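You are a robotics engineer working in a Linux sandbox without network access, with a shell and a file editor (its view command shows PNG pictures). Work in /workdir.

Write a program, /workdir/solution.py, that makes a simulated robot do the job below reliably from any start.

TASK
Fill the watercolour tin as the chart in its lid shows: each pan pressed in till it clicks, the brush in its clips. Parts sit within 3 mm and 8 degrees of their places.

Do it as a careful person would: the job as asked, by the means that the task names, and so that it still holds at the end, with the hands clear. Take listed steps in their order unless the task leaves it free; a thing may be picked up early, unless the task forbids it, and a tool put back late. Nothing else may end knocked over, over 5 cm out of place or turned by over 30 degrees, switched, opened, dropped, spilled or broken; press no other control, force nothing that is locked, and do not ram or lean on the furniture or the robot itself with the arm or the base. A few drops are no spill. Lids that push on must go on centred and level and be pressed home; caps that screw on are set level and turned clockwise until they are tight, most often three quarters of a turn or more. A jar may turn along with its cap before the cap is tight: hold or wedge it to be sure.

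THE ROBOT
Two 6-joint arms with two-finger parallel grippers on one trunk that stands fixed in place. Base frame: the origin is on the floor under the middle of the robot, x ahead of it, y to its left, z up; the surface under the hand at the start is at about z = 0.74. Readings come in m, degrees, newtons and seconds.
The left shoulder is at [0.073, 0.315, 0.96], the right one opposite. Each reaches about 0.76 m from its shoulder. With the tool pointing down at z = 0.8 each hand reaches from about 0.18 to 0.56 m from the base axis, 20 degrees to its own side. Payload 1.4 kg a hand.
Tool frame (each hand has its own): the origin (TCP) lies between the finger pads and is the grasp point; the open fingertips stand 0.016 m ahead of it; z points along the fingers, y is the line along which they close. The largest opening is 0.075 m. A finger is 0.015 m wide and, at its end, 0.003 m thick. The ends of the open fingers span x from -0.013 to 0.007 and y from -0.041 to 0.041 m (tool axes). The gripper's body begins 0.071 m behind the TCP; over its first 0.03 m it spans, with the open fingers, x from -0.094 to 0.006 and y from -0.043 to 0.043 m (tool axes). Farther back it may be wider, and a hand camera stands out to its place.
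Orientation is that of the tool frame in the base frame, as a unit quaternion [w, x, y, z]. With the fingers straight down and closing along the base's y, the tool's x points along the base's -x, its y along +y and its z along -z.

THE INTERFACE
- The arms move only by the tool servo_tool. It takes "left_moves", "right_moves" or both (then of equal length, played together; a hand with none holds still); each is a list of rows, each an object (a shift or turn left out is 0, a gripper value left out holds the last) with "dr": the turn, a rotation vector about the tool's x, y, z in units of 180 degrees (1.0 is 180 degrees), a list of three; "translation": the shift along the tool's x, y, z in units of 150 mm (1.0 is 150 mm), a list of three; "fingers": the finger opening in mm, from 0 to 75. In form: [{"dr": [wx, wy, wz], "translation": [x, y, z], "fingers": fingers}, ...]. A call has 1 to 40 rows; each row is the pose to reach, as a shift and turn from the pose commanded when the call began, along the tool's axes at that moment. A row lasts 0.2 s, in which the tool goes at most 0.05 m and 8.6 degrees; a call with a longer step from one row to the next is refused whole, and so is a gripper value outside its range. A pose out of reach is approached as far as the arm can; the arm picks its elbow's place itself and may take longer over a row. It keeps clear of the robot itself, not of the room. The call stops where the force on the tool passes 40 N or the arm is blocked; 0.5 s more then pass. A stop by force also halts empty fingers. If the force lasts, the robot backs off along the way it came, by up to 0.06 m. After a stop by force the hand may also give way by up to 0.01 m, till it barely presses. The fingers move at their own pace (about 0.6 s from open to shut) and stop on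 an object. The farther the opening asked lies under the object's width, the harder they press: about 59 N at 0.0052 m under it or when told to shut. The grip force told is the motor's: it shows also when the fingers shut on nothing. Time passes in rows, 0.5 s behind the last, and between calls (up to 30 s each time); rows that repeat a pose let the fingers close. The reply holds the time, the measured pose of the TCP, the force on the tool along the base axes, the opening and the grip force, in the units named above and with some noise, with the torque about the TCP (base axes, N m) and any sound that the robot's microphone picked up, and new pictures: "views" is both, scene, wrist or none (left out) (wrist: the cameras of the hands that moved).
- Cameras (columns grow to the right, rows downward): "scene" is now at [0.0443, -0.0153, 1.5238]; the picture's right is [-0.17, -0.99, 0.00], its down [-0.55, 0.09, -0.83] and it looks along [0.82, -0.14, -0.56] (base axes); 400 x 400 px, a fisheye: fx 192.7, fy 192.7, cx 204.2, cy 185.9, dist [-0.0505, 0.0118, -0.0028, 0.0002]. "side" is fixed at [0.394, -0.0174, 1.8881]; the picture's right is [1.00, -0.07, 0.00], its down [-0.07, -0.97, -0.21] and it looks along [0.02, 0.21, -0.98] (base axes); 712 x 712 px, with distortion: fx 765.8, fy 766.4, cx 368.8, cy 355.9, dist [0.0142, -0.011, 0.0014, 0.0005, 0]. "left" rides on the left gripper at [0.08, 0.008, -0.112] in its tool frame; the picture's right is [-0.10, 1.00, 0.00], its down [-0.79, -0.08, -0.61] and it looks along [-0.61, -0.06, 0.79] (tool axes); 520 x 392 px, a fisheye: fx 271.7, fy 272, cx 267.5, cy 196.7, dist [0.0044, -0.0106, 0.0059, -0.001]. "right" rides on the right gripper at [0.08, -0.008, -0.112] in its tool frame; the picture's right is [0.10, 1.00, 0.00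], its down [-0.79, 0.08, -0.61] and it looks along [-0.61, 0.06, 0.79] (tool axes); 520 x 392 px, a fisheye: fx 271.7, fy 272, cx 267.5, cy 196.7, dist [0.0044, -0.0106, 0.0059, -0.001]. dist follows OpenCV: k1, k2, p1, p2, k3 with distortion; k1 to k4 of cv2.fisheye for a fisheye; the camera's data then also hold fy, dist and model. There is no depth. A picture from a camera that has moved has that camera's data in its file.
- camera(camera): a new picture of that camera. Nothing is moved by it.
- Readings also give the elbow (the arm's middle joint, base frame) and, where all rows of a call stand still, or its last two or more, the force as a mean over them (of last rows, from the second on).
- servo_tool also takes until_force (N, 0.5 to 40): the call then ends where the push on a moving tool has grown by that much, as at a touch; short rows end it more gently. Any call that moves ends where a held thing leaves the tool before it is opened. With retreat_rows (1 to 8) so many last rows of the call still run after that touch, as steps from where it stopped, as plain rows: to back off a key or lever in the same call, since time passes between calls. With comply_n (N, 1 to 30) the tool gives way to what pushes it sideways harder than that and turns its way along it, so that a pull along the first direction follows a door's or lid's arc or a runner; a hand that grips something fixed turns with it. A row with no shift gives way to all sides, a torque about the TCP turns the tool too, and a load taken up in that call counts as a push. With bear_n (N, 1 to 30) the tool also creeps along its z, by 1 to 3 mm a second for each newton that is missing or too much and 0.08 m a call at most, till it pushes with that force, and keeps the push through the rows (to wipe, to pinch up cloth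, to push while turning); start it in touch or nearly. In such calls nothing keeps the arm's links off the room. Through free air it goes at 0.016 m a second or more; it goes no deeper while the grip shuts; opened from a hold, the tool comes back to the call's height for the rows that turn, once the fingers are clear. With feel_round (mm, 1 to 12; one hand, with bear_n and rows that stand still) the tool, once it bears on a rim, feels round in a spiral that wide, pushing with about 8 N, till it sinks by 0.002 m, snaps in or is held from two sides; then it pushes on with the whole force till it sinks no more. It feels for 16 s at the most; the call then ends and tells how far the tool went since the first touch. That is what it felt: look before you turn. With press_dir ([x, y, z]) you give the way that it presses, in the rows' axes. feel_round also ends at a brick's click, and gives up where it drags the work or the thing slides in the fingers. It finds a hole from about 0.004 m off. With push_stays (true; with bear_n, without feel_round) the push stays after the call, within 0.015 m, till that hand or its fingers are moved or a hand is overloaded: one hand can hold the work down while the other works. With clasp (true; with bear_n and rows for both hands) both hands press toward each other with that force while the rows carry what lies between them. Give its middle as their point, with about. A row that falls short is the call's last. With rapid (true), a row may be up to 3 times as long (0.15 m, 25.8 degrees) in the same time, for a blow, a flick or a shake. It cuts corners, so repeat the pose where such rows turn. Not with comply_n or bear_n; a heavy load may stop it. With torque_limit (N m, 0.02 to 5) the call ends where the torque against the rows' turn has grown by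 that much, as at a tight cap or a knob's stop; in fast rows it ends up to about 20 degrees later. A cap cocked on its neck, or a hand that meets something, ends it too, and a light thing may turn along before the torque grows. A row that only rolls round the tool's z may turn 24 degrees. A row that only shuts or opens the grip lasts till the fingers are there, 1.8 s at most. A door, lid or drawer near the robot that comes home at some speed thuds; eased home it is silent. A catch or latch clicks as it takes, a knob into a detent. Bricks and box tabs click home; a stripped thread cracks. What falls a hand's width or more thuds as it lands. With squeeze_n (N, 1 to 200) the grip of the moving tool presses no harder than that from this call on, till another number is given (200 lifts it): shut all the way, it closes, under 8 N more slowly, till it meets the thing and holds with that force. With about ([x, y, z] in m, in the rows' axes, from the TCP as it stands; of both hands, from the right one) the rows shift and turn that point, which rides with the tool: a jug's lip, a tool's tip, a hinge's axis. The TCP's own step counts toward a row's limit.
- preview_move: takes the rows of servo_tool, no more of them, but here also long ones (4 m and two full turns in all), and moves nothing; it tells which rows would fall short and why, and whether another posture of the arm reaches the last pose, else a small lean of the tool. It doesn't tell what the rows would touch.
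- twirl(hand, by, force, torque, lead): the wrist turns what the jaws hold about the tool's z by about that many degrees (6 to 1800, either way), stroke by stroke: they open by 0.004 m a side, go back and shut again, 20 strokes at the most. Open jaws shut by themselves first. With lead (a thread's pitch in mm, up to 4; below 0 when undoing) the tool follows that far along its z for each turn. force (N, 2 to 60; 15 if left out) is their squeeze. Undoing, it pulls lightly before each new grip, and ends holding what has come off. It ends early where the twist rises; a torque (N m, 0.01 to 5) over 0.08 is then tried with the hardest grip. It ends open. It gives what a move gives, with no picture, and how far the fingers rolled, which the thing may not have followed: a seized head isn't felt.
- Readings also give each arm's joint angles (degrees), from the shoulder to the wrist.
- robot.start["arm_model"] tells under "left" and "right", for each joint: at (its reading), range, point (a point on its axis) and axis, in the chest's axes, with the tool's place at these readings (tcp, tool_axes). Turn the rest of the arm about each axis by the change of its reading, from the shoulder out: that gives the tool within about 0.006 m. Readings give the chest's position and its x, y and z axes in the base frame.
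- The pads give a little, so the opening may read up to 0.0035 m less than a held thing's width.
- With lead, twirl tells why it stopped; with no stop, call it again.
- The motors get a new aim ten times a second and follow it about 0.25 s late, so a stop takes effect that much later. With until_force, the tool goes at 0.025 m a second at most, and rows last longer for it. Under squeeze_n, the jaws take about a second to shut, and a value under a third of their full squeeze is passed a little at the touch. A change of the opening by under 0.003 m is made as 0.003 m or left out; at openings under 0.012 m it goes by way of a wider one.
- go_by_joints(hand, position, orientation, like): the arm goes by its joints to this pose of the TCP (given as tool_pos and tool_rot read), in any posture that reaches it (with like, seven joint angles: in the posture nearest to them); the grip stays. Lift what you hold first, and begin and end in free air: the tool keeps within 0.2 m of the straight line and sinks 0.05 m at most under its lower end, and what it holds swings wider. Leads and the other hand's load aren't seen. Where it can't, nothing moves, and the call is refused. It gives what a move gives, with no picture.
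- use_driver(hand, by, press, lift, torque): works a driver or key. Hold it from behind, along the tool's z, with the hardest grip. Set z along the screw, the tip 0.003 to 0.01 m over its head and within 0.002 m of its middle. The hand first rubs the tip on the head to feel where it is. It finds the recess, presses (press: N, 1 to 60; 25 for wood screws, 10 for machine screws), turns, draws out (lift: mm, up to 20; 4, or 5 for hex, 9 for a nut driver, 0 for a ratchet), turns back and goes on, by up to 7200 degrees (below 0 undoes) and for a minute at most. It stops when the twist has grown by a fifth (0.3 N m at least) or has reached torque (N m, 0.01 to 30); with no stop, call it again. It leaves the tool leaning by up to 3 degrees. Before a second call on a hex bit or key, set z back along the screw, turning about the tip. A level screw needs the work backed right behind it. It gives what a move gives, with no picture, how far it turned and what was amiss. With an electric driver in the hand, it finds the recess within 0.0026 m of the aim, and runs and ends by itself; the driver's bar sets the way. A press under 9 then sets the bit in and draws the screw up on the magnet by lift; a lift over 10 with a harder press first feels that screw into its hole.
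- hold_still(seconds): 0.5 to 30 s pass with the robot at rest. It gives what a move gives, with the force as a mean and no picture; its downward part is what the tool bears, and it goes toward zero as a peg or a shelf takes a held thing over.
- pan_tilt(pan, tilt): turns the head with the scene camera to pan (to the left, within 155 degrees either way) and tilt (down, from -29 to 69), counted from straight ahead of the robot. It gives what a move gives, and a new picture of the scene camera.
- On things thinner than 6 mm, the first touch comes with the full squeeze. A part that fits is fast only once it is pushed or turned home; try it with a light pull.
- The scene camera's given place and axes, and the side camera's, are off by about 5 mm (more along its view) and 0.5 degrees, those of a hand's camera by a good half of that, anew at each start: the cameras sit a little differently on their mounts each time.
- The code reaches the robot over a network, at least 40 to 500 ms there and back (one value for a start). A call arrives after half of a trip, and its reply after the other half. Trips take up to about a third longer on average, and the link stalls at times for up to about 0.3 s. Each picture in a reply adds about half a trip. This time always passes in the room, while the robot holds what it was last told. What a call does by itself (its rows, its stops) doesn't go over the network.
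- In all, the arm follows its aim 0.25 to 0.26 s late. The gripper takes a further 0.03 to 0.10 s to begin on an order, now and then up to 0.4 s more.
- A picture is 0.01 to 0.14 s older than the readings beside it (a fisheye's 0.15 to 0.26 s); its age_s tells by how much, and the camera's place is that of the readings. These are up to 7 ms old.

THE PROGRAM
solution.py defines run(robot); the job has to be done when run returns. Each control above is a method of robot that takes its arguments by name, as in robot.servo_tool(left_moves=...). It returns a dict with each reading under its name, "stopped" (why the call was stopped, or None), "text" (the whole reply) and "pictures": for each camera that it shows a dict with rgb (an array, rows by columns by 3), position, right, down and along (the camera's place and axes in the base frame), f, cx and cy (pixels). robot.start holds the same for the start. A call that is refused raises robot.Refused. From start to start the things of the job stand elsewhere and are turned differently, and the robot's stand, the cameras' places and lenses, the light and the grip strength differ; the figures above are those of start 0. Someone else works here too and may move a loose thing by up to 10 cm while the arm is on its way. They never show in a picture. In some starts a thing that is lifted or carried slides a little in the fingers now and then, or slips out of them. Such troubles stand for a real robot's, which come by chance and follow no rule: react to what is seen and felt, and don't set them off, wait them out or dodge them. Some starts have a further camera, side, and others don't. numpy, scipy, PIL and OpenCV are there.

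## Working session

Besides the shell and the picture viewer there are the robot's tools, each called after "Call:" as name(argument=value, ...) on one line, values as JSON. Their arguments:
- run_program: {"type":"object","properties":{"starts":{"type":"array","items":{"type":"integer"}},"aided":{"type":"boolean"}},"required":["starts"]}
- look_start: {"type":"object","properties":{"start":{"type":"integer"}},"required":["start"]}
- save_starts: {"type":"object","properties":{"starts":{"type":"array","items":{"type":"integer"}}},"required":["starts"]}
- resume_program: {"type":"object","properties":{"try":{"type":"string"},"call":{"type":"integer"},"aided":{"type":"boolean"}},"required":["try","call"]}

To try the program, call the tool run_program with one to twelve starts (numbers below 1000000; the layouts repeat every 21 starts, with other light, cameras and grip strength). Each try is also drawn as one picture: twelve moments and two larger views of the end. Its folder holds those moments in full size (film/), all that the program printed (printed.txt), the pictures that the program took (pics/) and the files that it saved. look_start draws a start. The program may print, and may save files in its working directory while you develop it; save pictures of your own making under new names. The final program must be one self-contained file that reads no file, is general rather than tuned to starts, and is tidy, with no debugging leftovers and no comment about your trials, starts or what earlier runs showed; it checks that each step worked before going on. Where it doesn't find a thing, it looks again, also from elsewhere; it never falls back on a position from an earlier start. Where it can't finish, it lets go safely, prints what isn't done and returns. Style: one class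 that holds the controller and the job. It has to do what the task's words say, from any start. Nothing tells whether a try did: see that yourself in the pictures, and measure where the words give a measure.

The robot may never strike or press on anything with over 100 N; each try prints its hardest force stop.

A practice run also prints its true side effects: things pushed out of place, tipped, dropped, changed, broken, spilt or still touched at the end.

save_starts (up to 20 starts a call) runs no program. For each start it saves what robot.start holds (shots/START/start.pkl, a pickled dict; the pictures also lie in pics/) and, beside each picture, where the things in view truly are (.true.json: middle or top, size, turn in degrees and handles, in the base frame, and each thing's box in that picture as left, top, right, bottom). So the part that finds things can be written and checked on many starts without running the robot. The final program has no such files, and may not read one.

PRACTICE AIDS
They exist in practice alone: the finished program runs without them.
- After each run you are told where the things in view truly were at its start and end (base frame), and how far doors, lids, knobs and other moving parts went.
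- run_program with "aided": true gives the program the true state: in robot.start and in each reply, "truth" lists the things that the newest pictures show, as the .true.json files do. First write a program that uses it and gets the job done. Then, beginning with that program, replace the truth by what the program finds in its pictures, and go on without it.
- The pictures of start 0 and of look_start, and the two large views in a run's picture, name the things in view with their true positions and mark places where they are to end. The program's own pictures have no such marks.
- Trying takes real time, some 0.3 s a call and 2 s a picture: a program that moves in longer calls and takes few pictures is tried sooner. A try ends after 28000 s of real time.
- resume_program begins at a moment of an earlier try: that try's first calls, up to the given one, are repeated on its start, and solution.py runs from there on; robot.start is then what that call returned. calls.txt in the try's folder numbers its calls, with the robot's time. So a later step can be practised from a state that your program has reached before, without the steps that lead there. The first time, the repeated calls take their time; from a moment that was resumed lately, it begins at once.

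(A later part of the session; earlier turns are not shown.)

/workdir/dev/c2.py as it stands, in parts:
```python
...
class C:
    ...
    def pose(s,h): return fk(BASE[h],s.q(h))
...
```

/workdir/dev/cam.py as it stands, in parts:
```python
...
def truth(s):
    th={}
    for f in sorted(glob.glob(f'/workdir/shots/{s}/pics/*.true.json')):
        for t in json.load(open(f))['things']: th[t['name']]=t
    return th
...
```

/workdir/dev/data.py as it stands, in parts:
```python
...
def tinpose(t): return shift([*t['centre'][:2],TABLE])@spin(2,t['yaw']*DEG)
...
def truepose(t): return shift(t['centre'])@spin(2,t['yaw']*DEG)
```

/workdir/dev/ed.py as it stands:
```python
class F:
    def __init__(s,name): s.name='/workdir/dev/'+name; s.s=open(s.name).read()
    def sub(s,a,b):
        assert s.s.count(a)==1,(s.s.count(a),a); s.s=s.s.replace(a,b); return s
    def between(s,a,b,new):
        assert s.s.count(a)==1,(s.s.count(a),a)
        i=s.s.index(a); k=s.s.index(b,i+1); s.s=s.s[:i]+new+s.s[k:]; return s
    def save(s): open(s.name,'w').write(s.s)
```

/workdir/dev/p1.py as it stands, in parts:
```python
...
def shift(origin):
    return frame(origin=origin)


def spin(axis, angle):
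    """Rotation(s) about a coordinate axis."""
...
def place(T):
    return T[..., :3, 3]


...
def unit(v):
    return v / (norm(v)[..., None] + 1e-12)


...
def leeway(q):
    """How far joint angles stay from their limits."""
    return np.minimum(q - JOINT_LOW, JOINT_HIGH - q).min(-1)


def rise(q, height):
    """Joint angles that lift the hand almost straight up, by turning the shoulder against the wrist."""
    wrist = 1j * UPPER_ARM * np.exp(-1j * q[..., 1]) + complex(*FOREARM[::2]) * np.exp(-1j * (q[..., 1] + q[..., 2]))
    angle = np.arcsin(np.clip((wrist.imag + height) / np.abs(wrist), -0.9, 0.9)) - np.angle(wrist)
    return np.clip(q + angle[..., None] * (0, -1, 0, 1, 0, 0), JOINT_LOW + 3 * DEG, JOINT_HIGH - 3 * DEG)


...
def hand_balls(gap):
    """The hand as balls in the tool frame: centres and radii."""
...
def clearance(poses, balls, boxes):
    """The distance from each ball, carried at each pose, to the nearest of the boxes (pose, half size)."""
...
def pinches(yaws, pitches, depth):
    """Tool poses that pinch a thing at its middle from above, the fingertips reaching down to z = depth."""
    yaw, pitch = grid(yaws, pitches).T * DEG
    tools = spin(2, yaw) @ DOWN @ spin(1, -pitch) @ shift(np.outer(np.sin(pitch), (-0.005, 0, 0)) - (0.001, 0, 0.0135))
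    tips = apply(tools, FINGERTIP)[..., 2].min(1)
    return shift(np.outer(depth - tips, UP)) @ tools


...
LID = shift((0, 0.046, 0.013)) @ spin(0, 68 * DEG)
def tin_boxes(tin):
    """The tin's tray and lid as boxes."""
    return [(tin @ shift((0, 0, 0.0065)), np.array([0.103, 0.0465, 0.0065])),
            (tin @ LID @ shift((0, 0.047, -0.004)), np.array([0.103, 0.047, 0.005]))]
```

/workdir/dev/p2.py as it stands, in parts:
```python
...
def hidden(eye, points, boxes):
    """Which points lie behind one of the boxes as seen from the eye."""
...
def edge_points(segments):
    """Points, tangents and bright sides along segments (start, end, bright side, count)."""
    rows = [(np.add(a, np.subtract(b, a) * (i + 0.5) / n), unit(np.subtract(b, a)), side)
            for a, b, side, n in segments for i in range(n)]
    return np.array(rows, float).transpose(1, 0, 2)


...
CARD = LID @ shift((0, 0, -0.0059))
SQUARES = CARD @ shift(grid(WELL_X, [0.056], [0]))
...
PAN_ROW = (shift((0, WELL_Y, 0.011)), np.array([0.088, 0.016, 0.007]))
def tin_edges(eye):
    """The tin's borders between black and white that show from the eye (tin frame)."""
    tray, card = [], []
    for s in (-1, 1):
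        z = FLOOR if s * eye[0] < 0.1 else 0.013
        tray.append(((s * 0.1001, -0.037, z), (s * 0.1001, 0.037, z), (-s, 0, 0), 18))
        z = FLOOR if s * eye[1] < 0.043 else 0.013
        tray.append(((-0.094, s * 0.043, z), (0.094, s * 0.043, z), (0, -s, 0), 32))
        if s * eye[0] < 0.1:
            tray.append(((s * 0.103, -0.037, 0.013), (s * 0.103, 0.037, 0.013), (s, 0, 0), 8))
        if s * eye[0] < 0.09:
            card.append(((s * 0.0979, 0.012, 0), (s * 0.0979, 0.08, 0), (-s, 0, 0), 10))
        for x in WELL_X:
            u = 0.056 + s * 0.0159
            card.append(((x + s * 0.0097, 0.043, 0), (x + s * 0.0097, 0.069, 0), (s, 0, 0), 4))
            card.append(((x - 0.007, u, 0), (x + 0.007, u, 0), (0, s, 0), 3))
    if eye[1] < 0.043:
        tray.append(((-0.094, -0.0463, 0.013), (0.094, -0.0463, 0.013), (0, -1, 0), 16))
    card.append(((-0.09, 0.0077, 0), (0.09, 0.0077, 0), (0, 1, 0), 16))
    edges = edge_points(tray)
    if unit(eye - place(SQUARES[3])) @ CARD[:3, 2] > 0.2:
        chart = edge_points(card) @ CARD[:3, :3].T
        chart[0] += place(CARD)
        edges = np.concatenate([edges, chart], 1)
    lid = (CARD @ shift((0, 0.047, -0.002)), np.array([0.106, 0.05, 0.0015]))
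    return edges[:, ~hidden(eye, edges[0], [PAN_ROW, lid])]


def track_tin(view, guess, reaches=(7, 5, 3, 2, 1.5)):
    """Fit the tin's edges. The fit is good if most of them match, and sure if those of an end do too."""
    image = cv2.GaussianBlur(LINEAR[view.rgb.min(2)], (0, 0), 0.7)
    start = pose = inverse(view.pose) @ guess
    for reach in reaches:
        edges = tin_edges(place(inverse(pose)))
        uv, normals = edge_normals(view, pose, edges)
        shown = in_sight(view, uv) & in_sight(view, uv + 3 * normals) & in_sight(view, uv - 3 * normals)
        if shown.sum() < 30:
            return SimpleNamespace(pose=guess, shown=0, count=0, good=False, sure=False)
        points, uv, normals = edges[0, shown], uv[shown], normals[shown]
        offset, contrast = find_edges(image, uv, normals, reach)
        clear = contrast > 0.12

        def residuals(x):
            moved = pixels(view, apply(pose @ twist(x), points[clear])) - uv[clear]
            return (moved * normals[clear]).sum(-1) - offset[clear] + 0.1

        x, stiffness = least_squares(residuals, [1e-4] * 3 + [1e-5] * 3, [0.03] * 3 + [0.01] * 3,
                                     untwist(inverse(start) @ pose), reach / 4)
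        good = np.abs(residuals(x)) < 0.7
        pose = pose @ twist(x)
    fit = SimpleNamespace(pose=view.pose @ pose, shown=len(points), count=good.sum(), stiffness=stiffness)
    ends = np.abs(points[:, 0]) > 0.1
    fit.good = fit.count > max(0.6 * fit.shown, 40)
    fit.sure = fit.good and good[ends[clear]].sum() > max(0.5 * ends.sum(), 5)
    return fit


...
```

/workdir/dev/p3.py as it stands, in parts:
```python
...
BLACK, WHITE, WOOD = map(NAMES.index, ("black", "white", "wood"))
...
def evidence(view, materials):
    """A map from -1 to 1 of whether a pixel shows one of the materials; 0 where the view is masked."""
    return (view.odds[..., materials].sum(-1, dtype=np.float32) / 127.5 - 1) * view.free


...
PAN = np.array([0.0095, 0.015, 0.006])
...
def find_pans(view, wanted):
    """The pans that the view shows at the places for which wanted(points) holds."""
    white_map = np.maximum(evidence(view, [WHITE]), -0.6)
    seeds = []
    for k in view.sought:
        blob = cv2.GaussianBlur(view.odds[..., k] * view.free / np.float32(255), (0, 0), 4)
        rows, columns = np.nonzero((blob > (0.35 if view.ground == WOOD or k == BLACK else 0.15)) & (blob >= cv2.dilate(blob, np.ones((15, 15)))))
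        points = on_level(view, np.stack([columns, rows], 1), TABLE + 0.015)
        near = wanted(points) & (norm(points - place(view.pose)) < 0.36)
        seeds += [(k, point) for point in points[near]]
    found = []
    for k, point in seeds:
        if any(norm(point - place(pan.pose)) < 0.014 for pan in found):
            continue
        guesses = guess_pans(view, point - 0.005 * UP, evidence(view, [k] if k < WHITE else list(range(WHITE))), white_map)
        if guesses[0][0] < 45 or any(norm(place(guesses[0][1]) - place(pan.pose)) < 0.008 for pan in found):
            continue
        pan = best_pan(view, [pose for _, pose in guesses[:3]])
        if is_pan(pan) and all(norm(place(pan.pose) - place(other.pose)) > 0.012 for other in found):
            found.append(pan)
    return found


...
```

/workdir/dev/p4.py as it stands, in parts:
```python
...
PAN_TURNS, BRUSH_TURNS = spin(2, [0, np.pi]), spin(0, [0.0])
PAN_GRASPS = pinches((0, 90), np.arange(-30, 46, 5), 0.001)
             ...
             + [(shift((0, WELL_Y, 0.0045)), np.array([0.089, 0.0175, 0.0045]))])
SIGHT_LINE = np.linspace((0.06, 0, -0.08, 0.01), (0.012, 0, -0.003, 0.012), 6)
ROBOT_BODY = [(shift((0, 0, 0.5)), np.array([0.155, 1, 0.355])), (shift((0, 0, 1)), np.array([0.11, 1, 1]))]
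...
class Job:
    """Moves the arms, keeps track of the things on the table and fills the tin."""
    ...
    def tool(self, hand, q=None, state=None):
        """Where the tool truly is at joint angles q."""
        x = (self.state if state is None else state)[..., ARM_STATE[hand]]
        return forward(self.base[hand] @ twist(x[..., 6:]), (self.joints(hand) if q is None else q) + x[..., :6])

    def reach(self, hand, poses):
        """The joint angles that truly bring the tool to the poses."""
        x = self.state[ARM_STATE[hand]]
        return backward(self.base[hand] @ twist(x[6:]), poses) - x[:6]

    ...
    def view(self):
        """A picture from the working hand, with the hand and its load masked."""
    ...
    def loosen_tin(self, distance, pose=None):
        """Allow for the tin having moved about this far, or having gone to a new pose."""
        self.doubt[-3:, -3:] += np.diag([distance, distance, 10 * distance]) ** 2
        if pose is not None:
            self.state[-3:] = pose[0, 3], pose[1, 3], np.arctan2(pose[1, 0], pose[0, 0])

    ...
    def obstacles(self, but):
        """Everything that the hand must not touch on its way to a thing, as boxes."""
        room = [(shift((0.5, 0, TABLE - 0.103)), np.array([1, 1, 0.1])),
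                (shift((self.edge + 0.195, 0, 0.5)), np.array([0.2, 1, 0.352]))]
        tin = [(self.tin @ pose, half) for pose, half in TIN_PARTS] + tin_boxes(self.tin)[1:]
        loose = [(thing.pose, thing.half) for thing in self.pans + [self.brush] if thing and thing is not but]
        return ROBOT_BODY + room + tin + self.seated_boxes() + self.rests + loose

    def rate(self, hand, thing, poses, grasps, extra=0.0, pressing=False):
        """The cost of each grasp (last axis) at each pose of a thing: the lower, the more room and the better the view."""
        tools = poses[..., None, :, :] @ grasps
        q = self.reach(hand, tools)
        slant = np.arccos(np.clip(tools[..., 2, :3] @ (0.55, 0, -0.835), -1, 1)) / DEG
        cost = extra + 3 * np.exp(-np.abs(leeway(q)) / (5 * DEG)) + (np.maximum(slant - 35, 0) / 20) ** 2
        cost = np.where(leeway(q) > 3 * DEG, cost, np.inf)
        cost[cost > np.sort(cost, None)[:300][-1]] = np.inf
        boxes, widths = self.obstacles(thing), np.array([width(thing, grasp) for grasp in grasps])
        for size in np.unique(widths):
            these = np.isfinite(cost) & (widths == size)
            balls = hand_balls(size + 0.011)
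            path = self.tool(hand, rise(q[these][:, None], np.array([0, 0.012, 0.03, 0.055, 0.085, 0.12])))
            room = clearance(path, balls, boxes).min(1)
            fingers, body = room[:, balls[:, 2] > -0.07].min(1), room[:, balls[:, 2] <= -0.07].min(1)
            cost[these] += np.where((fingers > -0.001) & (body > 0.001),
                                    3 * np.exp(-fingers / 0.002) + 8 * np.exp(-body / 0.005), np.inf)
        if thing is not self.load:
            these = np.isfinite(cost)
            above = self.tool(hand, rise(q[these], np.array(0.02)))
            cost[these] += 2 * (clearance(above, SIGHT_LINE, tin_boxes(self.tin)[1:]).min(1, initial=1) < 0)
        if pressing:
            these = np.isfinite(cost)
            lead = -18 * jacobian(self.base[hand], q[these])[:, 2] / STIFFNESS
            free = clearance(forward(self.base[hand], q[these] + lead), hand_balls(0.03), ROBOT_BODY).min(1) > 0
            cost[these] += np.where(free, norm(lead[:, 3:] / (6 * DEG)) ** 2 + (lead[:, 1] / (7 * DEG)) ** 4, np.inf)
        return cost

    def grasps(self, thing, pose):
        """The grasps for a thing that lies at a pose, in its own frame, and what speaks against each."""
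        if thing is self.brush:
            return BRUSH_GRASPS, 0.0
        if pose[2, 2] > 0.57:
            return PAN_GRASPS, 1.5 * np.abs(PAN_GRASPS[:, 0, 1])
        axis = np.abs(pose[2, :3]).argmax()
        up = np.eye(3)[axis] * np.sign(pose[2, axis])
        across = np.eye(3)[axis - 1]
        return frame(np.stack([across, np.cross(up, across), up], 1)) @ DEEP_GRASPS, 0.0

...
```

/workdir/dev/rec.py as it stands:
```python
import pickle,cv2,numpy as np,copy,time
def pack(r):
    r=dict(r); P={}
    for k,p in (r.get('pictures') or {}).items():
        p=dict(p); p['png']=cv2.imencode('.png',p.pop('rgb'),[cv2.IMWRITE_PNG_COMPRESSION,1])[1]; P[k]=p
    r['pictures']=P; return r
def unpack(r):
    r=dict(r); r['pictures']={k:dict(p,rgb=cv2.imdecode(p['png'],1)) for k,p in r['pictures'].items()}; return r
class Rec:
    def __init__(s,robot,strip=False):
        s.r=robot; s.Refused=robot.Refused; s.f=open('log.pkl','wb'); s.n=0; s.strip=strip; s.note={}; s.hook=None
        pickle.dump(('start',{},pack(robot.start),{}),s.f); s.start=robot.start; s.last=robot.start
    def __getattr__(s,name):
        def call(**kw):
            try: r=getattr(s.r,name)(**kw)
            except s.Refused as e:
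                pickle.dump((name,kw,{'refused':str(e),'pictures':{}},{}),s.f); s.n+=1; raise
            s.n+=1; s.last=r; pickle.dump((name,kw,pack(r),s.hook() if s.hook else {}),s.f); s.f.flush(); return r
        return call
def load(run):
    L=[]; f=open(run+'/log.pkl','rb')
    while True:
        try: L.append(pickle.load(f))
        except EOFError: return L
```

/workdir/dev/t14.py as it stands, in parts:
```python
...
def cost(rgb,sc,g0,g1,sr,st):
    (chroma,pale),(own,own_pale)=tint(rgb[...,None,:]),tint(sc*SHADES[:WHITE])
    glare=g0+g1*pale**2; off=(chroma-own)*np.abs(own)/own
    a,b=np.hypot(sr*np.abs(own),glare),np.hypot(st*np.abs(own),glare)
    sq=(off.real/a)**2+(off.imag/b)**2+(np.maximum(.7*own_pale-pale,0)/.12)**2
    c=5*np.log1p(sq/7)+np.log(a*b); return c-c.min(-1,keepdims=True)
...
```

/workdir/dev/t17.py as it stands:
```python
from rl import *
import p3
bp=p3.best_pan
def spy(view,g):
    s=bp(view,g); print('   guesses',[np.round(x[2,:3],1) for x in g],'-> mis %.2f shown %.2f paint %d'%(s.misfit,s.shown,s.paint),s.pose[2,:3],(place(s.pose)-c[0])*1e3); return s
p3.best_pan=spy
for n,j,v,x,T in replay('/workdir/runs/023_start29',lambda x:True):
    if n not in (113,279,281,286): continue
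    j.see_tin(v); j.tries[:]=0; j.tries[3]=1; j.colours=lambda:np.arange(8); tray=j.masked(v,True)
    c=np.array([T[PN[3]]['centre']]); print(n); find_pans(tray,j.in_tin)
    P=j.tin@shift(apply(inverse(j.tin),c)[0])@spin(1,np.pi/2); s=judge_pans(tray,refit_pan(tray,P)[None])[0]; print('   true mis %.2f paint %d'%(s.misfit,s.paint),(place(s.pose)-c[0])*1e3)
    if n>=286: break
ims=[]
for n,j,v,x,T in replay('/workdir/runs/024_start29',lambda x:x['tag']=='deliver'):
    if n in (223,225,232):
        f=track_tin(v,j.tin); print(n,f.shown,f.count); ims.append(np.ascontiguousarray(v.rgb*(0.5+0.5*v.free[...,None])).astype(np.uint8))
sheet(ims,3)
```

View /workdir/dev/m1.png

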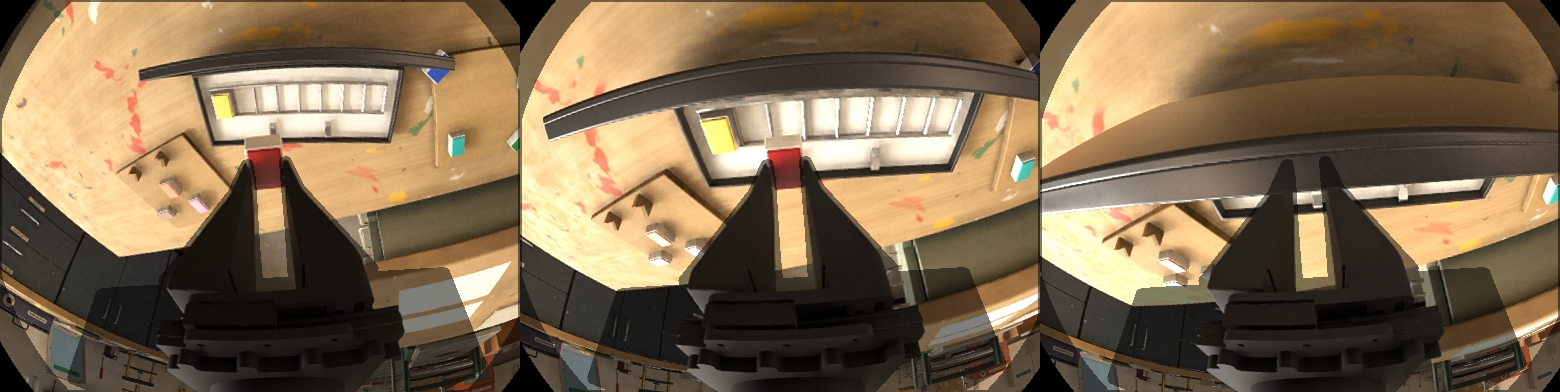

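```bash
cd /workdir/dev; python - <<'E'
from ed import F
f=F('p3.py')
f.sub("    white_map = np.maximum(evidence(view, [WHITE]), -0.6)\n","    white_map = np.clip(evidence(view, [WHITE]), -0.6, 1 if view.ground == WOOD else 0.1)\n")
f.sub("if guesses[0][0] < 45 or any(","if guesses[0][0] < (45 if view.ground == WOOD else 15) or any(")
f.save()
f=F('p2.py')
f.between('''    edges = edge_points(tray)
''','''def track_tin''','''    edges = edge_points(tray)
    edges = edges[:, ~hidden(eye, edges[0], [PAN_ROW, (LID @ shift((0, 0.052, -0.004)), np.array([0.106, 0.046, 0.008]))])]
    if unit(eye - place(SQUARES[3])) @ CARD[:3, 2] > 0.2:
        chart = edge_points(card) @ CARD[:3, :3].T
        chart[0] += place(CARD)
        edges = np.concatenate([edges, chart[:, ~hidden(eye, chart[0], [PAN_ROW])]], 1)
    return edges


''').save()
f=F('p4.py')
f.between('''        if thing is not self.load:
            these''','''        if pressing:''','''        these = np.isfinite(cost)
        above = self.tool(hand, rise(q[these][:, None], np.array([0.008, 0.03])))
        cost[these] += 2.5 * (clearance(above, SIGHT_LINE, tin_boxes(self.tin)[1:]).min(2) < 0).sum(1)
''').sub("return PAN_GRASPS, 1.5 * np.abs","return PAN_GRASPS, 3 * np.abs").sub("SIGHT_LINE = np.linspace((0.06, 0, -0.08, 0.01), (0.012, 0, -0.003, 0.012), 6)","SIGHT_LINE = np.linspace((0.075, 0, -0.105, 0.012), (0.012, 0, -0.003, 0.012), 8)").save()
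E
python t17.py 2>&1 | tail -16; cat t7.py
```

```text
   guesses [array([-1. ,  0.3,  0. ]), array([-1.,  0.,  0.]), array([-1. , -0.3,  0. ])] -> mis 0.09 shown 1.03 paint 259 [-1.  0.  0.] [-9.9 -2.1  3.9]
   true mis 0.53 paint 259 [-9.   7.   2.7]
279
   guesses [array([-1. , -0.3,  0. ]), array([-1. ,  0.3,  0. ]), array([-1.,  0.,  0.])] -> mis 0.09 shown 0.92 paint 289 [-1.   0.1  0.2] [ 1.   0.3 -8.5]
   true mis 0.14 paint 220 [-1.6  2.5  2.3]
281
   guesses [array([-1. ,  0.3,  0. ]), array([-1.,  0.,  0.]), array([-1. , -0.3,  0. ])] -> mis 0.15 shown 0.69 paint 601 [-1.  0.  0.] [-5.2 11.9 16.3]
   guesses [array([-1.,  0.,  0.]), array([-1. , -0.3,  0. ]), array([-1. ,  0.3,  0. ])] -> mis 0.15 shown 0.69 paint 601 [-1.  0.  0.] [-5.2 11.9 16.3]
   true mis 0.13 paint 586 [-4.6 10.3 14.3]
286
   guesses [array([-1. ,  0.3,  0. ]), array([-1.,  0.,  0.]), array([-1. , -0.3,  0. ])] -> mis 0.15 shown 0.65 paint 793 [-1.  0. -0.] [-7.9 11.5 14.7]
   guesses [array([-1.,  0.,  0.]), array([-1. , -0.3,  0. ]), array([-1. ,  0.3,  0. ])] -> mis 0.15 shown 0.65 paint 796 [-1.  0. -0.] [-7.9 11.7 14.9]
   true mis 0.14 paint 789 [-7.8 11.3 14.4]
223 84 68
225 60 50
232 0 0
from data import *
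from p4 import *
import cam,time,sys
EDGE=[.69,.675,.639,.639,.648,.645,.643,.68,.642,.635,.605,.645,.594,.643,.597,.642,.645,.639,.693,.695,.685]
PN='gamboge cadmium crimson mauve cobalt viridian umber lampblack'.split()
for n in (map(int,sys.argv[1:]) if sys.argv[1:] else range(21)):
    S=pickle.load(open(f'/workdir/shots/{n}/start.pkl','rb')); j=Job(SimpleNamespace(start=S)); j.state[:]=0; j.edge=EDGE[n]
    T=cam.truth(n); j.loosen_tin(0,tinpose(T['watercolour tin'])); t0=time.time()
    P={k[:-4]:SimpleNamespace(half=PAN,turns=PAN_TURNS,pose=truepose(t)@spin(1,np.pi/2*(t['tilt']>80))) for k,t in T.items() if k.endswith(' pan')}
    j.pans=list(P.values()); j.brush=SimpleNamespace(half=BRUSH,turns=BRUSH_TURNS,pose=truepose(T['travel brush'])); s='%2d '%n
    for i,t in enumerate([P.get(k) for k in PN]+[j.brush]):
        if t is None: s+='     ?      '; continue
        if i==8: j.seated=set(range(8))
        try: p=j.plan(t,i); s+='%s%s%s%+3.0f%5.1f '%(p.hand[0],' ' if p.final else 'S',' ' if width(t,p.grasp)>.025 else 'x',np.degrees(-np.arcsin((t.pose@p.grasp)[2,0])),p.cost)+'|'
        except RuntimeError: s+='    NONE    |'
    print(s,'%.0fs'%(time.time()-t0),flush=True)
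```

```bash
cd /workdir/dev; sed -i "s/s='%2d '%n/s='%2d '%n; j.note_brush(j.brush.pose,0)/" t7.py; (OPENBLAS_NUM_THREADS=1 python t7.py 0 1 2 3 4 5 6 7 8 9 10 > /tmp/a.txt & OPENBLAS_NUM_THREADS=1 python t7.py 11 12 13 14 15 16 17 18 19 20 > /tmp/b.txt; wait); cat /tmp/a.txt /tmp/b.txt
```

```text
Traceback (most recent call last):
  File "/workdir/dev/t7.py", line 10, in <module>
    j.pans=list(P.values()); j.brush=SimpleNamespace(half=BRUSH,turns=BRUSH_TURNS,pose=truepose(T['travel brush'])); s='%2d '%n; j.note_brush(j.brush.pose,0)
                                                                                                                                 ~~~~~~~~~~~~^^^^^^^^^^^^^^^^
  File "/workdir/dev/p4.py", line 402, in note_brush
    if not self.brush or distance < self.brush.distance or norm(place(pose) - place(self.brush.pose)) > 0.02:
                                    ^^^^^^^^^^^^^^^^^^^
AttributeError: 'types.SimpleNamespace' object has no attribute 'distance'
Traceback (most recent call last):
  File "/workdir/dev/t7.py", line 10, in <module>
    j.pans=list(P.values()); j.brush=SimpleNamespace(half=BRUSH,turns=BRUSH_TURNS,pose=truepose(T['travel brush'])); s='%2d '%n; j.note_brush(j.brush.pose,0)
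                                                                                                                                 ~~~~~~~~~~~~^^^^^^^^^^^^^^^^
  File "/workdir/dev/p4.py", line 402, in note_brush
    if not self.brush or distance < self.brush.distance or norm(place(pose) - place(self.brush.pose)) > 0.02:
                                    ^^^^^^^^^^^^^^^^^^^
AttributeError: 'types.SimpleNamespace' object has no attribute 'distance'
```

```bash
cd /workdir/dev; sed -i "s/half=BRUSH,turns/distance=1,half=BRUSH,turns/" t7.py; cat > t7.sh <<'E'
(OPENBLAS_NUM_THREADS=1 python t7.py 0 1 2 3 4 5 6 7 8 9 10 > /tmp/a.txt & OPENBLAS_NUM_THREADS=1 python t7.py 11 12 13 14 15 16 17 18 19 20 > /tmp/b.txt; wait); cat /tmp/a.txt /tmp/b.txt
E
sh t7.sh
```

```text
 0 l   +5  1.3 |    NONE    |l  +20  3.0 |rS +25  8.4 |l  +15  2.2 |l  +15  2.9 |rS  +5  7.9 |l  +25  5.2 |rSx -0  7.7 | 5s
 1 lS  -0  5.0 |r   +5  1.0 |r  +20  4.4 |r  +10  1.9 |lS  -0  5.6 |lS +10  7.2 |r  +20  3.6 |lS  -0  9.5 |r x+10  3.5 | 5s
 2 l  +20  4.8 |rS -30 12.4 |l  +15  2.2 |r   +5  1.4 |l  +15  3.3 |l   +5  1.1 |r  +10  1.4 |l   +5  1.0 |r x+15  4.2 | 1s
 3 l  +15  2.8 |r  -20  5.6 |l  +10  1.5 |r  -25  7.1 |l  +10  1.7 |l   +5  1.2 |rS +20  7.8 |l  +20  3.1 |rSx +5  8.4 | 2s
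 4 lS  +5  5.5 |r   +5  1.4 |l  -10  4.4 |r  +20  3.5 |lSx-25 10.1 |l  +20  3.4 |r  +25  5.7 |l   +5  1.7 |rSx-15 11.6 | 3s
 5 l  +15  2.3 |rSx+20 10.9 |lSx-10 10.2 |rSx-15 10.3 |l   +5  1.1 |l   +5  1.1 |r   +5  1.1 |l   +5  0.9 |r x+15  4.2 | 3s
 6 l   +5  0.8 |r  +20  3.3 |l  +20  3.1 |r   -5  4.0 |l   -5  2.0 |l   -0  6.6 |l   -0  2.4 |l   +5  1.2 |l x+20  5.4 | 1s
 7 l   +5  1.1 |r  +20  3.5 |l   +5  1.2 |r  +30  7.8 |l  +10  1.6 |l  +20  4.1 |rS +15  8.4 |lS -15  9.2 |rSx-10  8.6 | 3s
 8 l  +20  3.8 |r   +5  0.9 |l  +15  2.3 |r  +20  3.2 |l  -10  3.1 |l  +10  1.7 |r   +5  1.2 |l   +5  1.3 |r x +5  3.2 | 1s
 9 l  +25  6.4 |r   +5  1.1 |l  +20  3.4 |r  +15  2.3 |r  +10  1.3 |l   +5  1.3 |r   +5  1.1 |l   +5  1.1 |r x +5  3.3 | 1s
10 l   +5  1.4 |r   +5  0.8 |l  +10  1.6 |r   +5  0.8 |l  -20  5.8 |l   +5  1.4 |r  +10  1.2 |l  +10  1.9 |r x +5  3.0 | 1s
11 l  +15  1.8 |r  +10  1.9 |l   +5  1.1 |r  +20  3.5 |l   +5  1.4 |l  +10  1.6 |rS -25  6.4 |l  +20  3.6 |r x+10  4.4 | 2s
12 l   +5  1.0 |r   +5  1.0 |l   +5  1.2 |r  +10  1.2 |r   +5  7.2 |l  +20  4.8 |r   +5  1.1 |l  +25  5.5 |r x +5  3.1 | 1s
13 rS -40  8.3 |r   +5  1.1 |l   +5  1.6 |r  +10  1.6 |l   +5  1.9 |lSx-20 11.5 |rS -35 10.0 |l  -10  3.3 |r x+15  4.4 | 4s
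14 l  +10  1.5 |r  -15  3.5 |l  +15  2.8 |r   +5  1.0 |r  +10  1.2 |l  +30  7.4 |r   +5  1.0 |r   +5  1.0 |r x +5  3.1 | 1s
15 l  +30  7.4 |rS +25 22.4 |l  +20  3.5 |r  +25  5.2 |l  +10  1.6 |l   +5  1.6 |r  +15  2.3 |l   +5  1.5 |rSx-15  7.9 | 2s
16 l   +5  1.0 |rSx+25 10.9 |lSx-10 11.1 |l  +20  3.0 |l   +5  1.4 |l  +10  1.6 |rS  -0  8.2 |l  +20  4.5 |l x+20  5.6 | 4s
17 l  +10  1.8 |r   +5  0.9 |l   +5  1.5 |r   +5  1.1 |lSx+35 12.8 |l   -5  2.1 |r  +10  1.8 |l   +5  1.4 |r x +5  3.3 | 2s
18 l  +30  7.9 |r  +15  2.3 |l  +20  4.1 |r   +5  1.4 |l  +10  2.1 |l  +30  7.5 |r  -10  4.3 |l   -0  3.1 |r x+10  3.8 | 0s
19 l  +30  6.8 |rSx+25 13.0 |l  +20  4.0 |r x+20  6.0 |l   +5  1.8 |l   +5  1.6 |r   -0  2.4 |l   +5  1.5 |r x+10  3.5 | 1s
20 l x+25  8.9 |r  +25  5.4 |l x+20  7.5 |r  +10  1.6 |lS +10  5.7 |lS +20  7.0 |r   +5  1.1 |r  +25  4.4 |r x+10  3.5 | 3s
```

```bash
cd /workdir/dev; cat > t18.py <<'E'
from data import *
from p4 import *
import cam
np.set_printoptions(suppress=True,linewidth=220,precision=1)
n=0; S=pickle.load(open(f'/workdir/shots/{n}/start.pkl','rb')); j=Job(SimpleNamespace(start=S)); j.state[:]=0; j.edge=.69
T=cam.truth(n); j.loosen_tin(0,tinpose(T['watercolour tin'])); print(T['cadmium pan'],T['watercolour tin'])
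t=SimpleNamespace(half=PAN,turns=PAN_TURNS,pose=truepose(T['cadmium pan'])); boxes=j.obstacles(t); out=[]
for hand in j.base:
  for yaw in (0,90,180,270):
    for roll in (-20,-10,0,10,20):
      for pitch in range(-50,56,5):
        g=t.pose@spin(2,yaw*DEG)@spin(0,roll*DEG)@pinches((0,),(pitch,),0.001)[0]; q=j.reach(hand,g)
        if leeway(q)<0: continue
        b=hand_balls((.03 if yaw%180==0 else .019)+.011); path=j.tool(hand,rise(q[None],np.array([0,.012,.03,.055,.085,.12])))
        C=np.array([clearance(path,b,[x]).min(0) for x in boxes]); fing=b[:,2]>-.07
        out.append((min(C[:,fing].min()+.001,C[:,~fing].min()),hand,yaw,roll,pitch,leeway(q)/DEG,C[:,fing].min()*1e3,C[:,fing].min(1).argmin(),C[:,~fing].min()*1e3,C[:,~fing].min(1).argmin(),b[~fing][C[:,~fing].min(0).argmin()]*1e3))
out.sort(key=lambda o:-o[0])
for o in out[:8]+[o for o in out if o[3]==0][:6]: print('%s yaw %d roll %d pitch %d leeway %.0f fingers %.1f (%d) body %.1f (%d)'%o[1:-1],o[-1])
E
python t18.py
```

```text
{'name': 'cadmium pan', 'centre': [0.622, -0.039, 0.746], 'size': [0.019, 0.03, 0.012], 'yaw': 25.0, 'tilt': 0, 'foot_top_z': [0.74, 0.752], 'box': [512, 511, 535, 535]} {'name': 'watercolour tin', 'centre': [0.527, 0.088, 0.746], 'size': [0.206, 0.092, 0.013], 'yaw': -85.0, 'tilt': 0, 'foot_top_z': [0.74, 0.753], 'box': [408, 368, 494, 516]}
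right yaw 0 roll 10 pitch 45 leeway 44 fingers 6.3 (2) body 25.3 (2) [  87.    0. -121.   24.]
right yaw 0 roll 10 pitch 40 leeway 34 fingers 6.3 (2) body 26.9 (9) [-55.  30. -88.  19.]
right yaw 0 roll 10 pitch 50 leeway 52 fingers 6.3 (2) body 12.0 (2) [  87.    0. -121.   24.]
right yaw 0 roll 10 pitch 35 leeway 21 fingers 6.3 (2) body 20.0 (3) [-78. -30. -88.  19.]
right yaw 270 roll 20 pitch 15 leeway 5 fingers 4.2 (2) body 7.7 (9) [ -9.  30. -88.  19.]
right yaw 270 roll 20 pitch 10 leeway 5 fingers 4.1 (2) body 13.7 (9) [ -9.  30. -88.  19.]
right yaw 270 roll 20 pitch 5 leeway 3 fingers 3.5 (2) body 20.2 (9) [ -9.  30. -88.  19.]
right yaw 0 roll 0 pitch 50 leeway 52 fingers 2.7 (9) body 12.4 (2) [  87.    0. -121.   24.]
right yaw 0 roll 0 pitch 50 leeway 52 fingers 2.7 (9) body 12.4 (2) [  87.    0. -121.   24.]
right yaw 0 roll 0 pitch 45 leeway 44 fingers -0.2 (9) body 25.2 (9) [-55.  30. -88.  19.]
right yaw 0 roll 0 pitch 55 leeway 59 fingers 5.9 (9) body -1.4 (2) [  87.    0. -121.   24.]
right yaw 0 roll 0 pitch 40 leeway 35 fingers -4.3 (9) body 18.8 (9) [-55.  30. -88.  19.]
right yaw 0 roll 0 pitch 35 leeway 22 fingers -8.7 (9) body 13.3 (9) [-55.  30. -88.  19.]
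left yaw 270 roll 0 pitch 50 leeway 16 fingers -8.7 (9) body -18.7 (9) [ -9.  30. -88.  19.]
```

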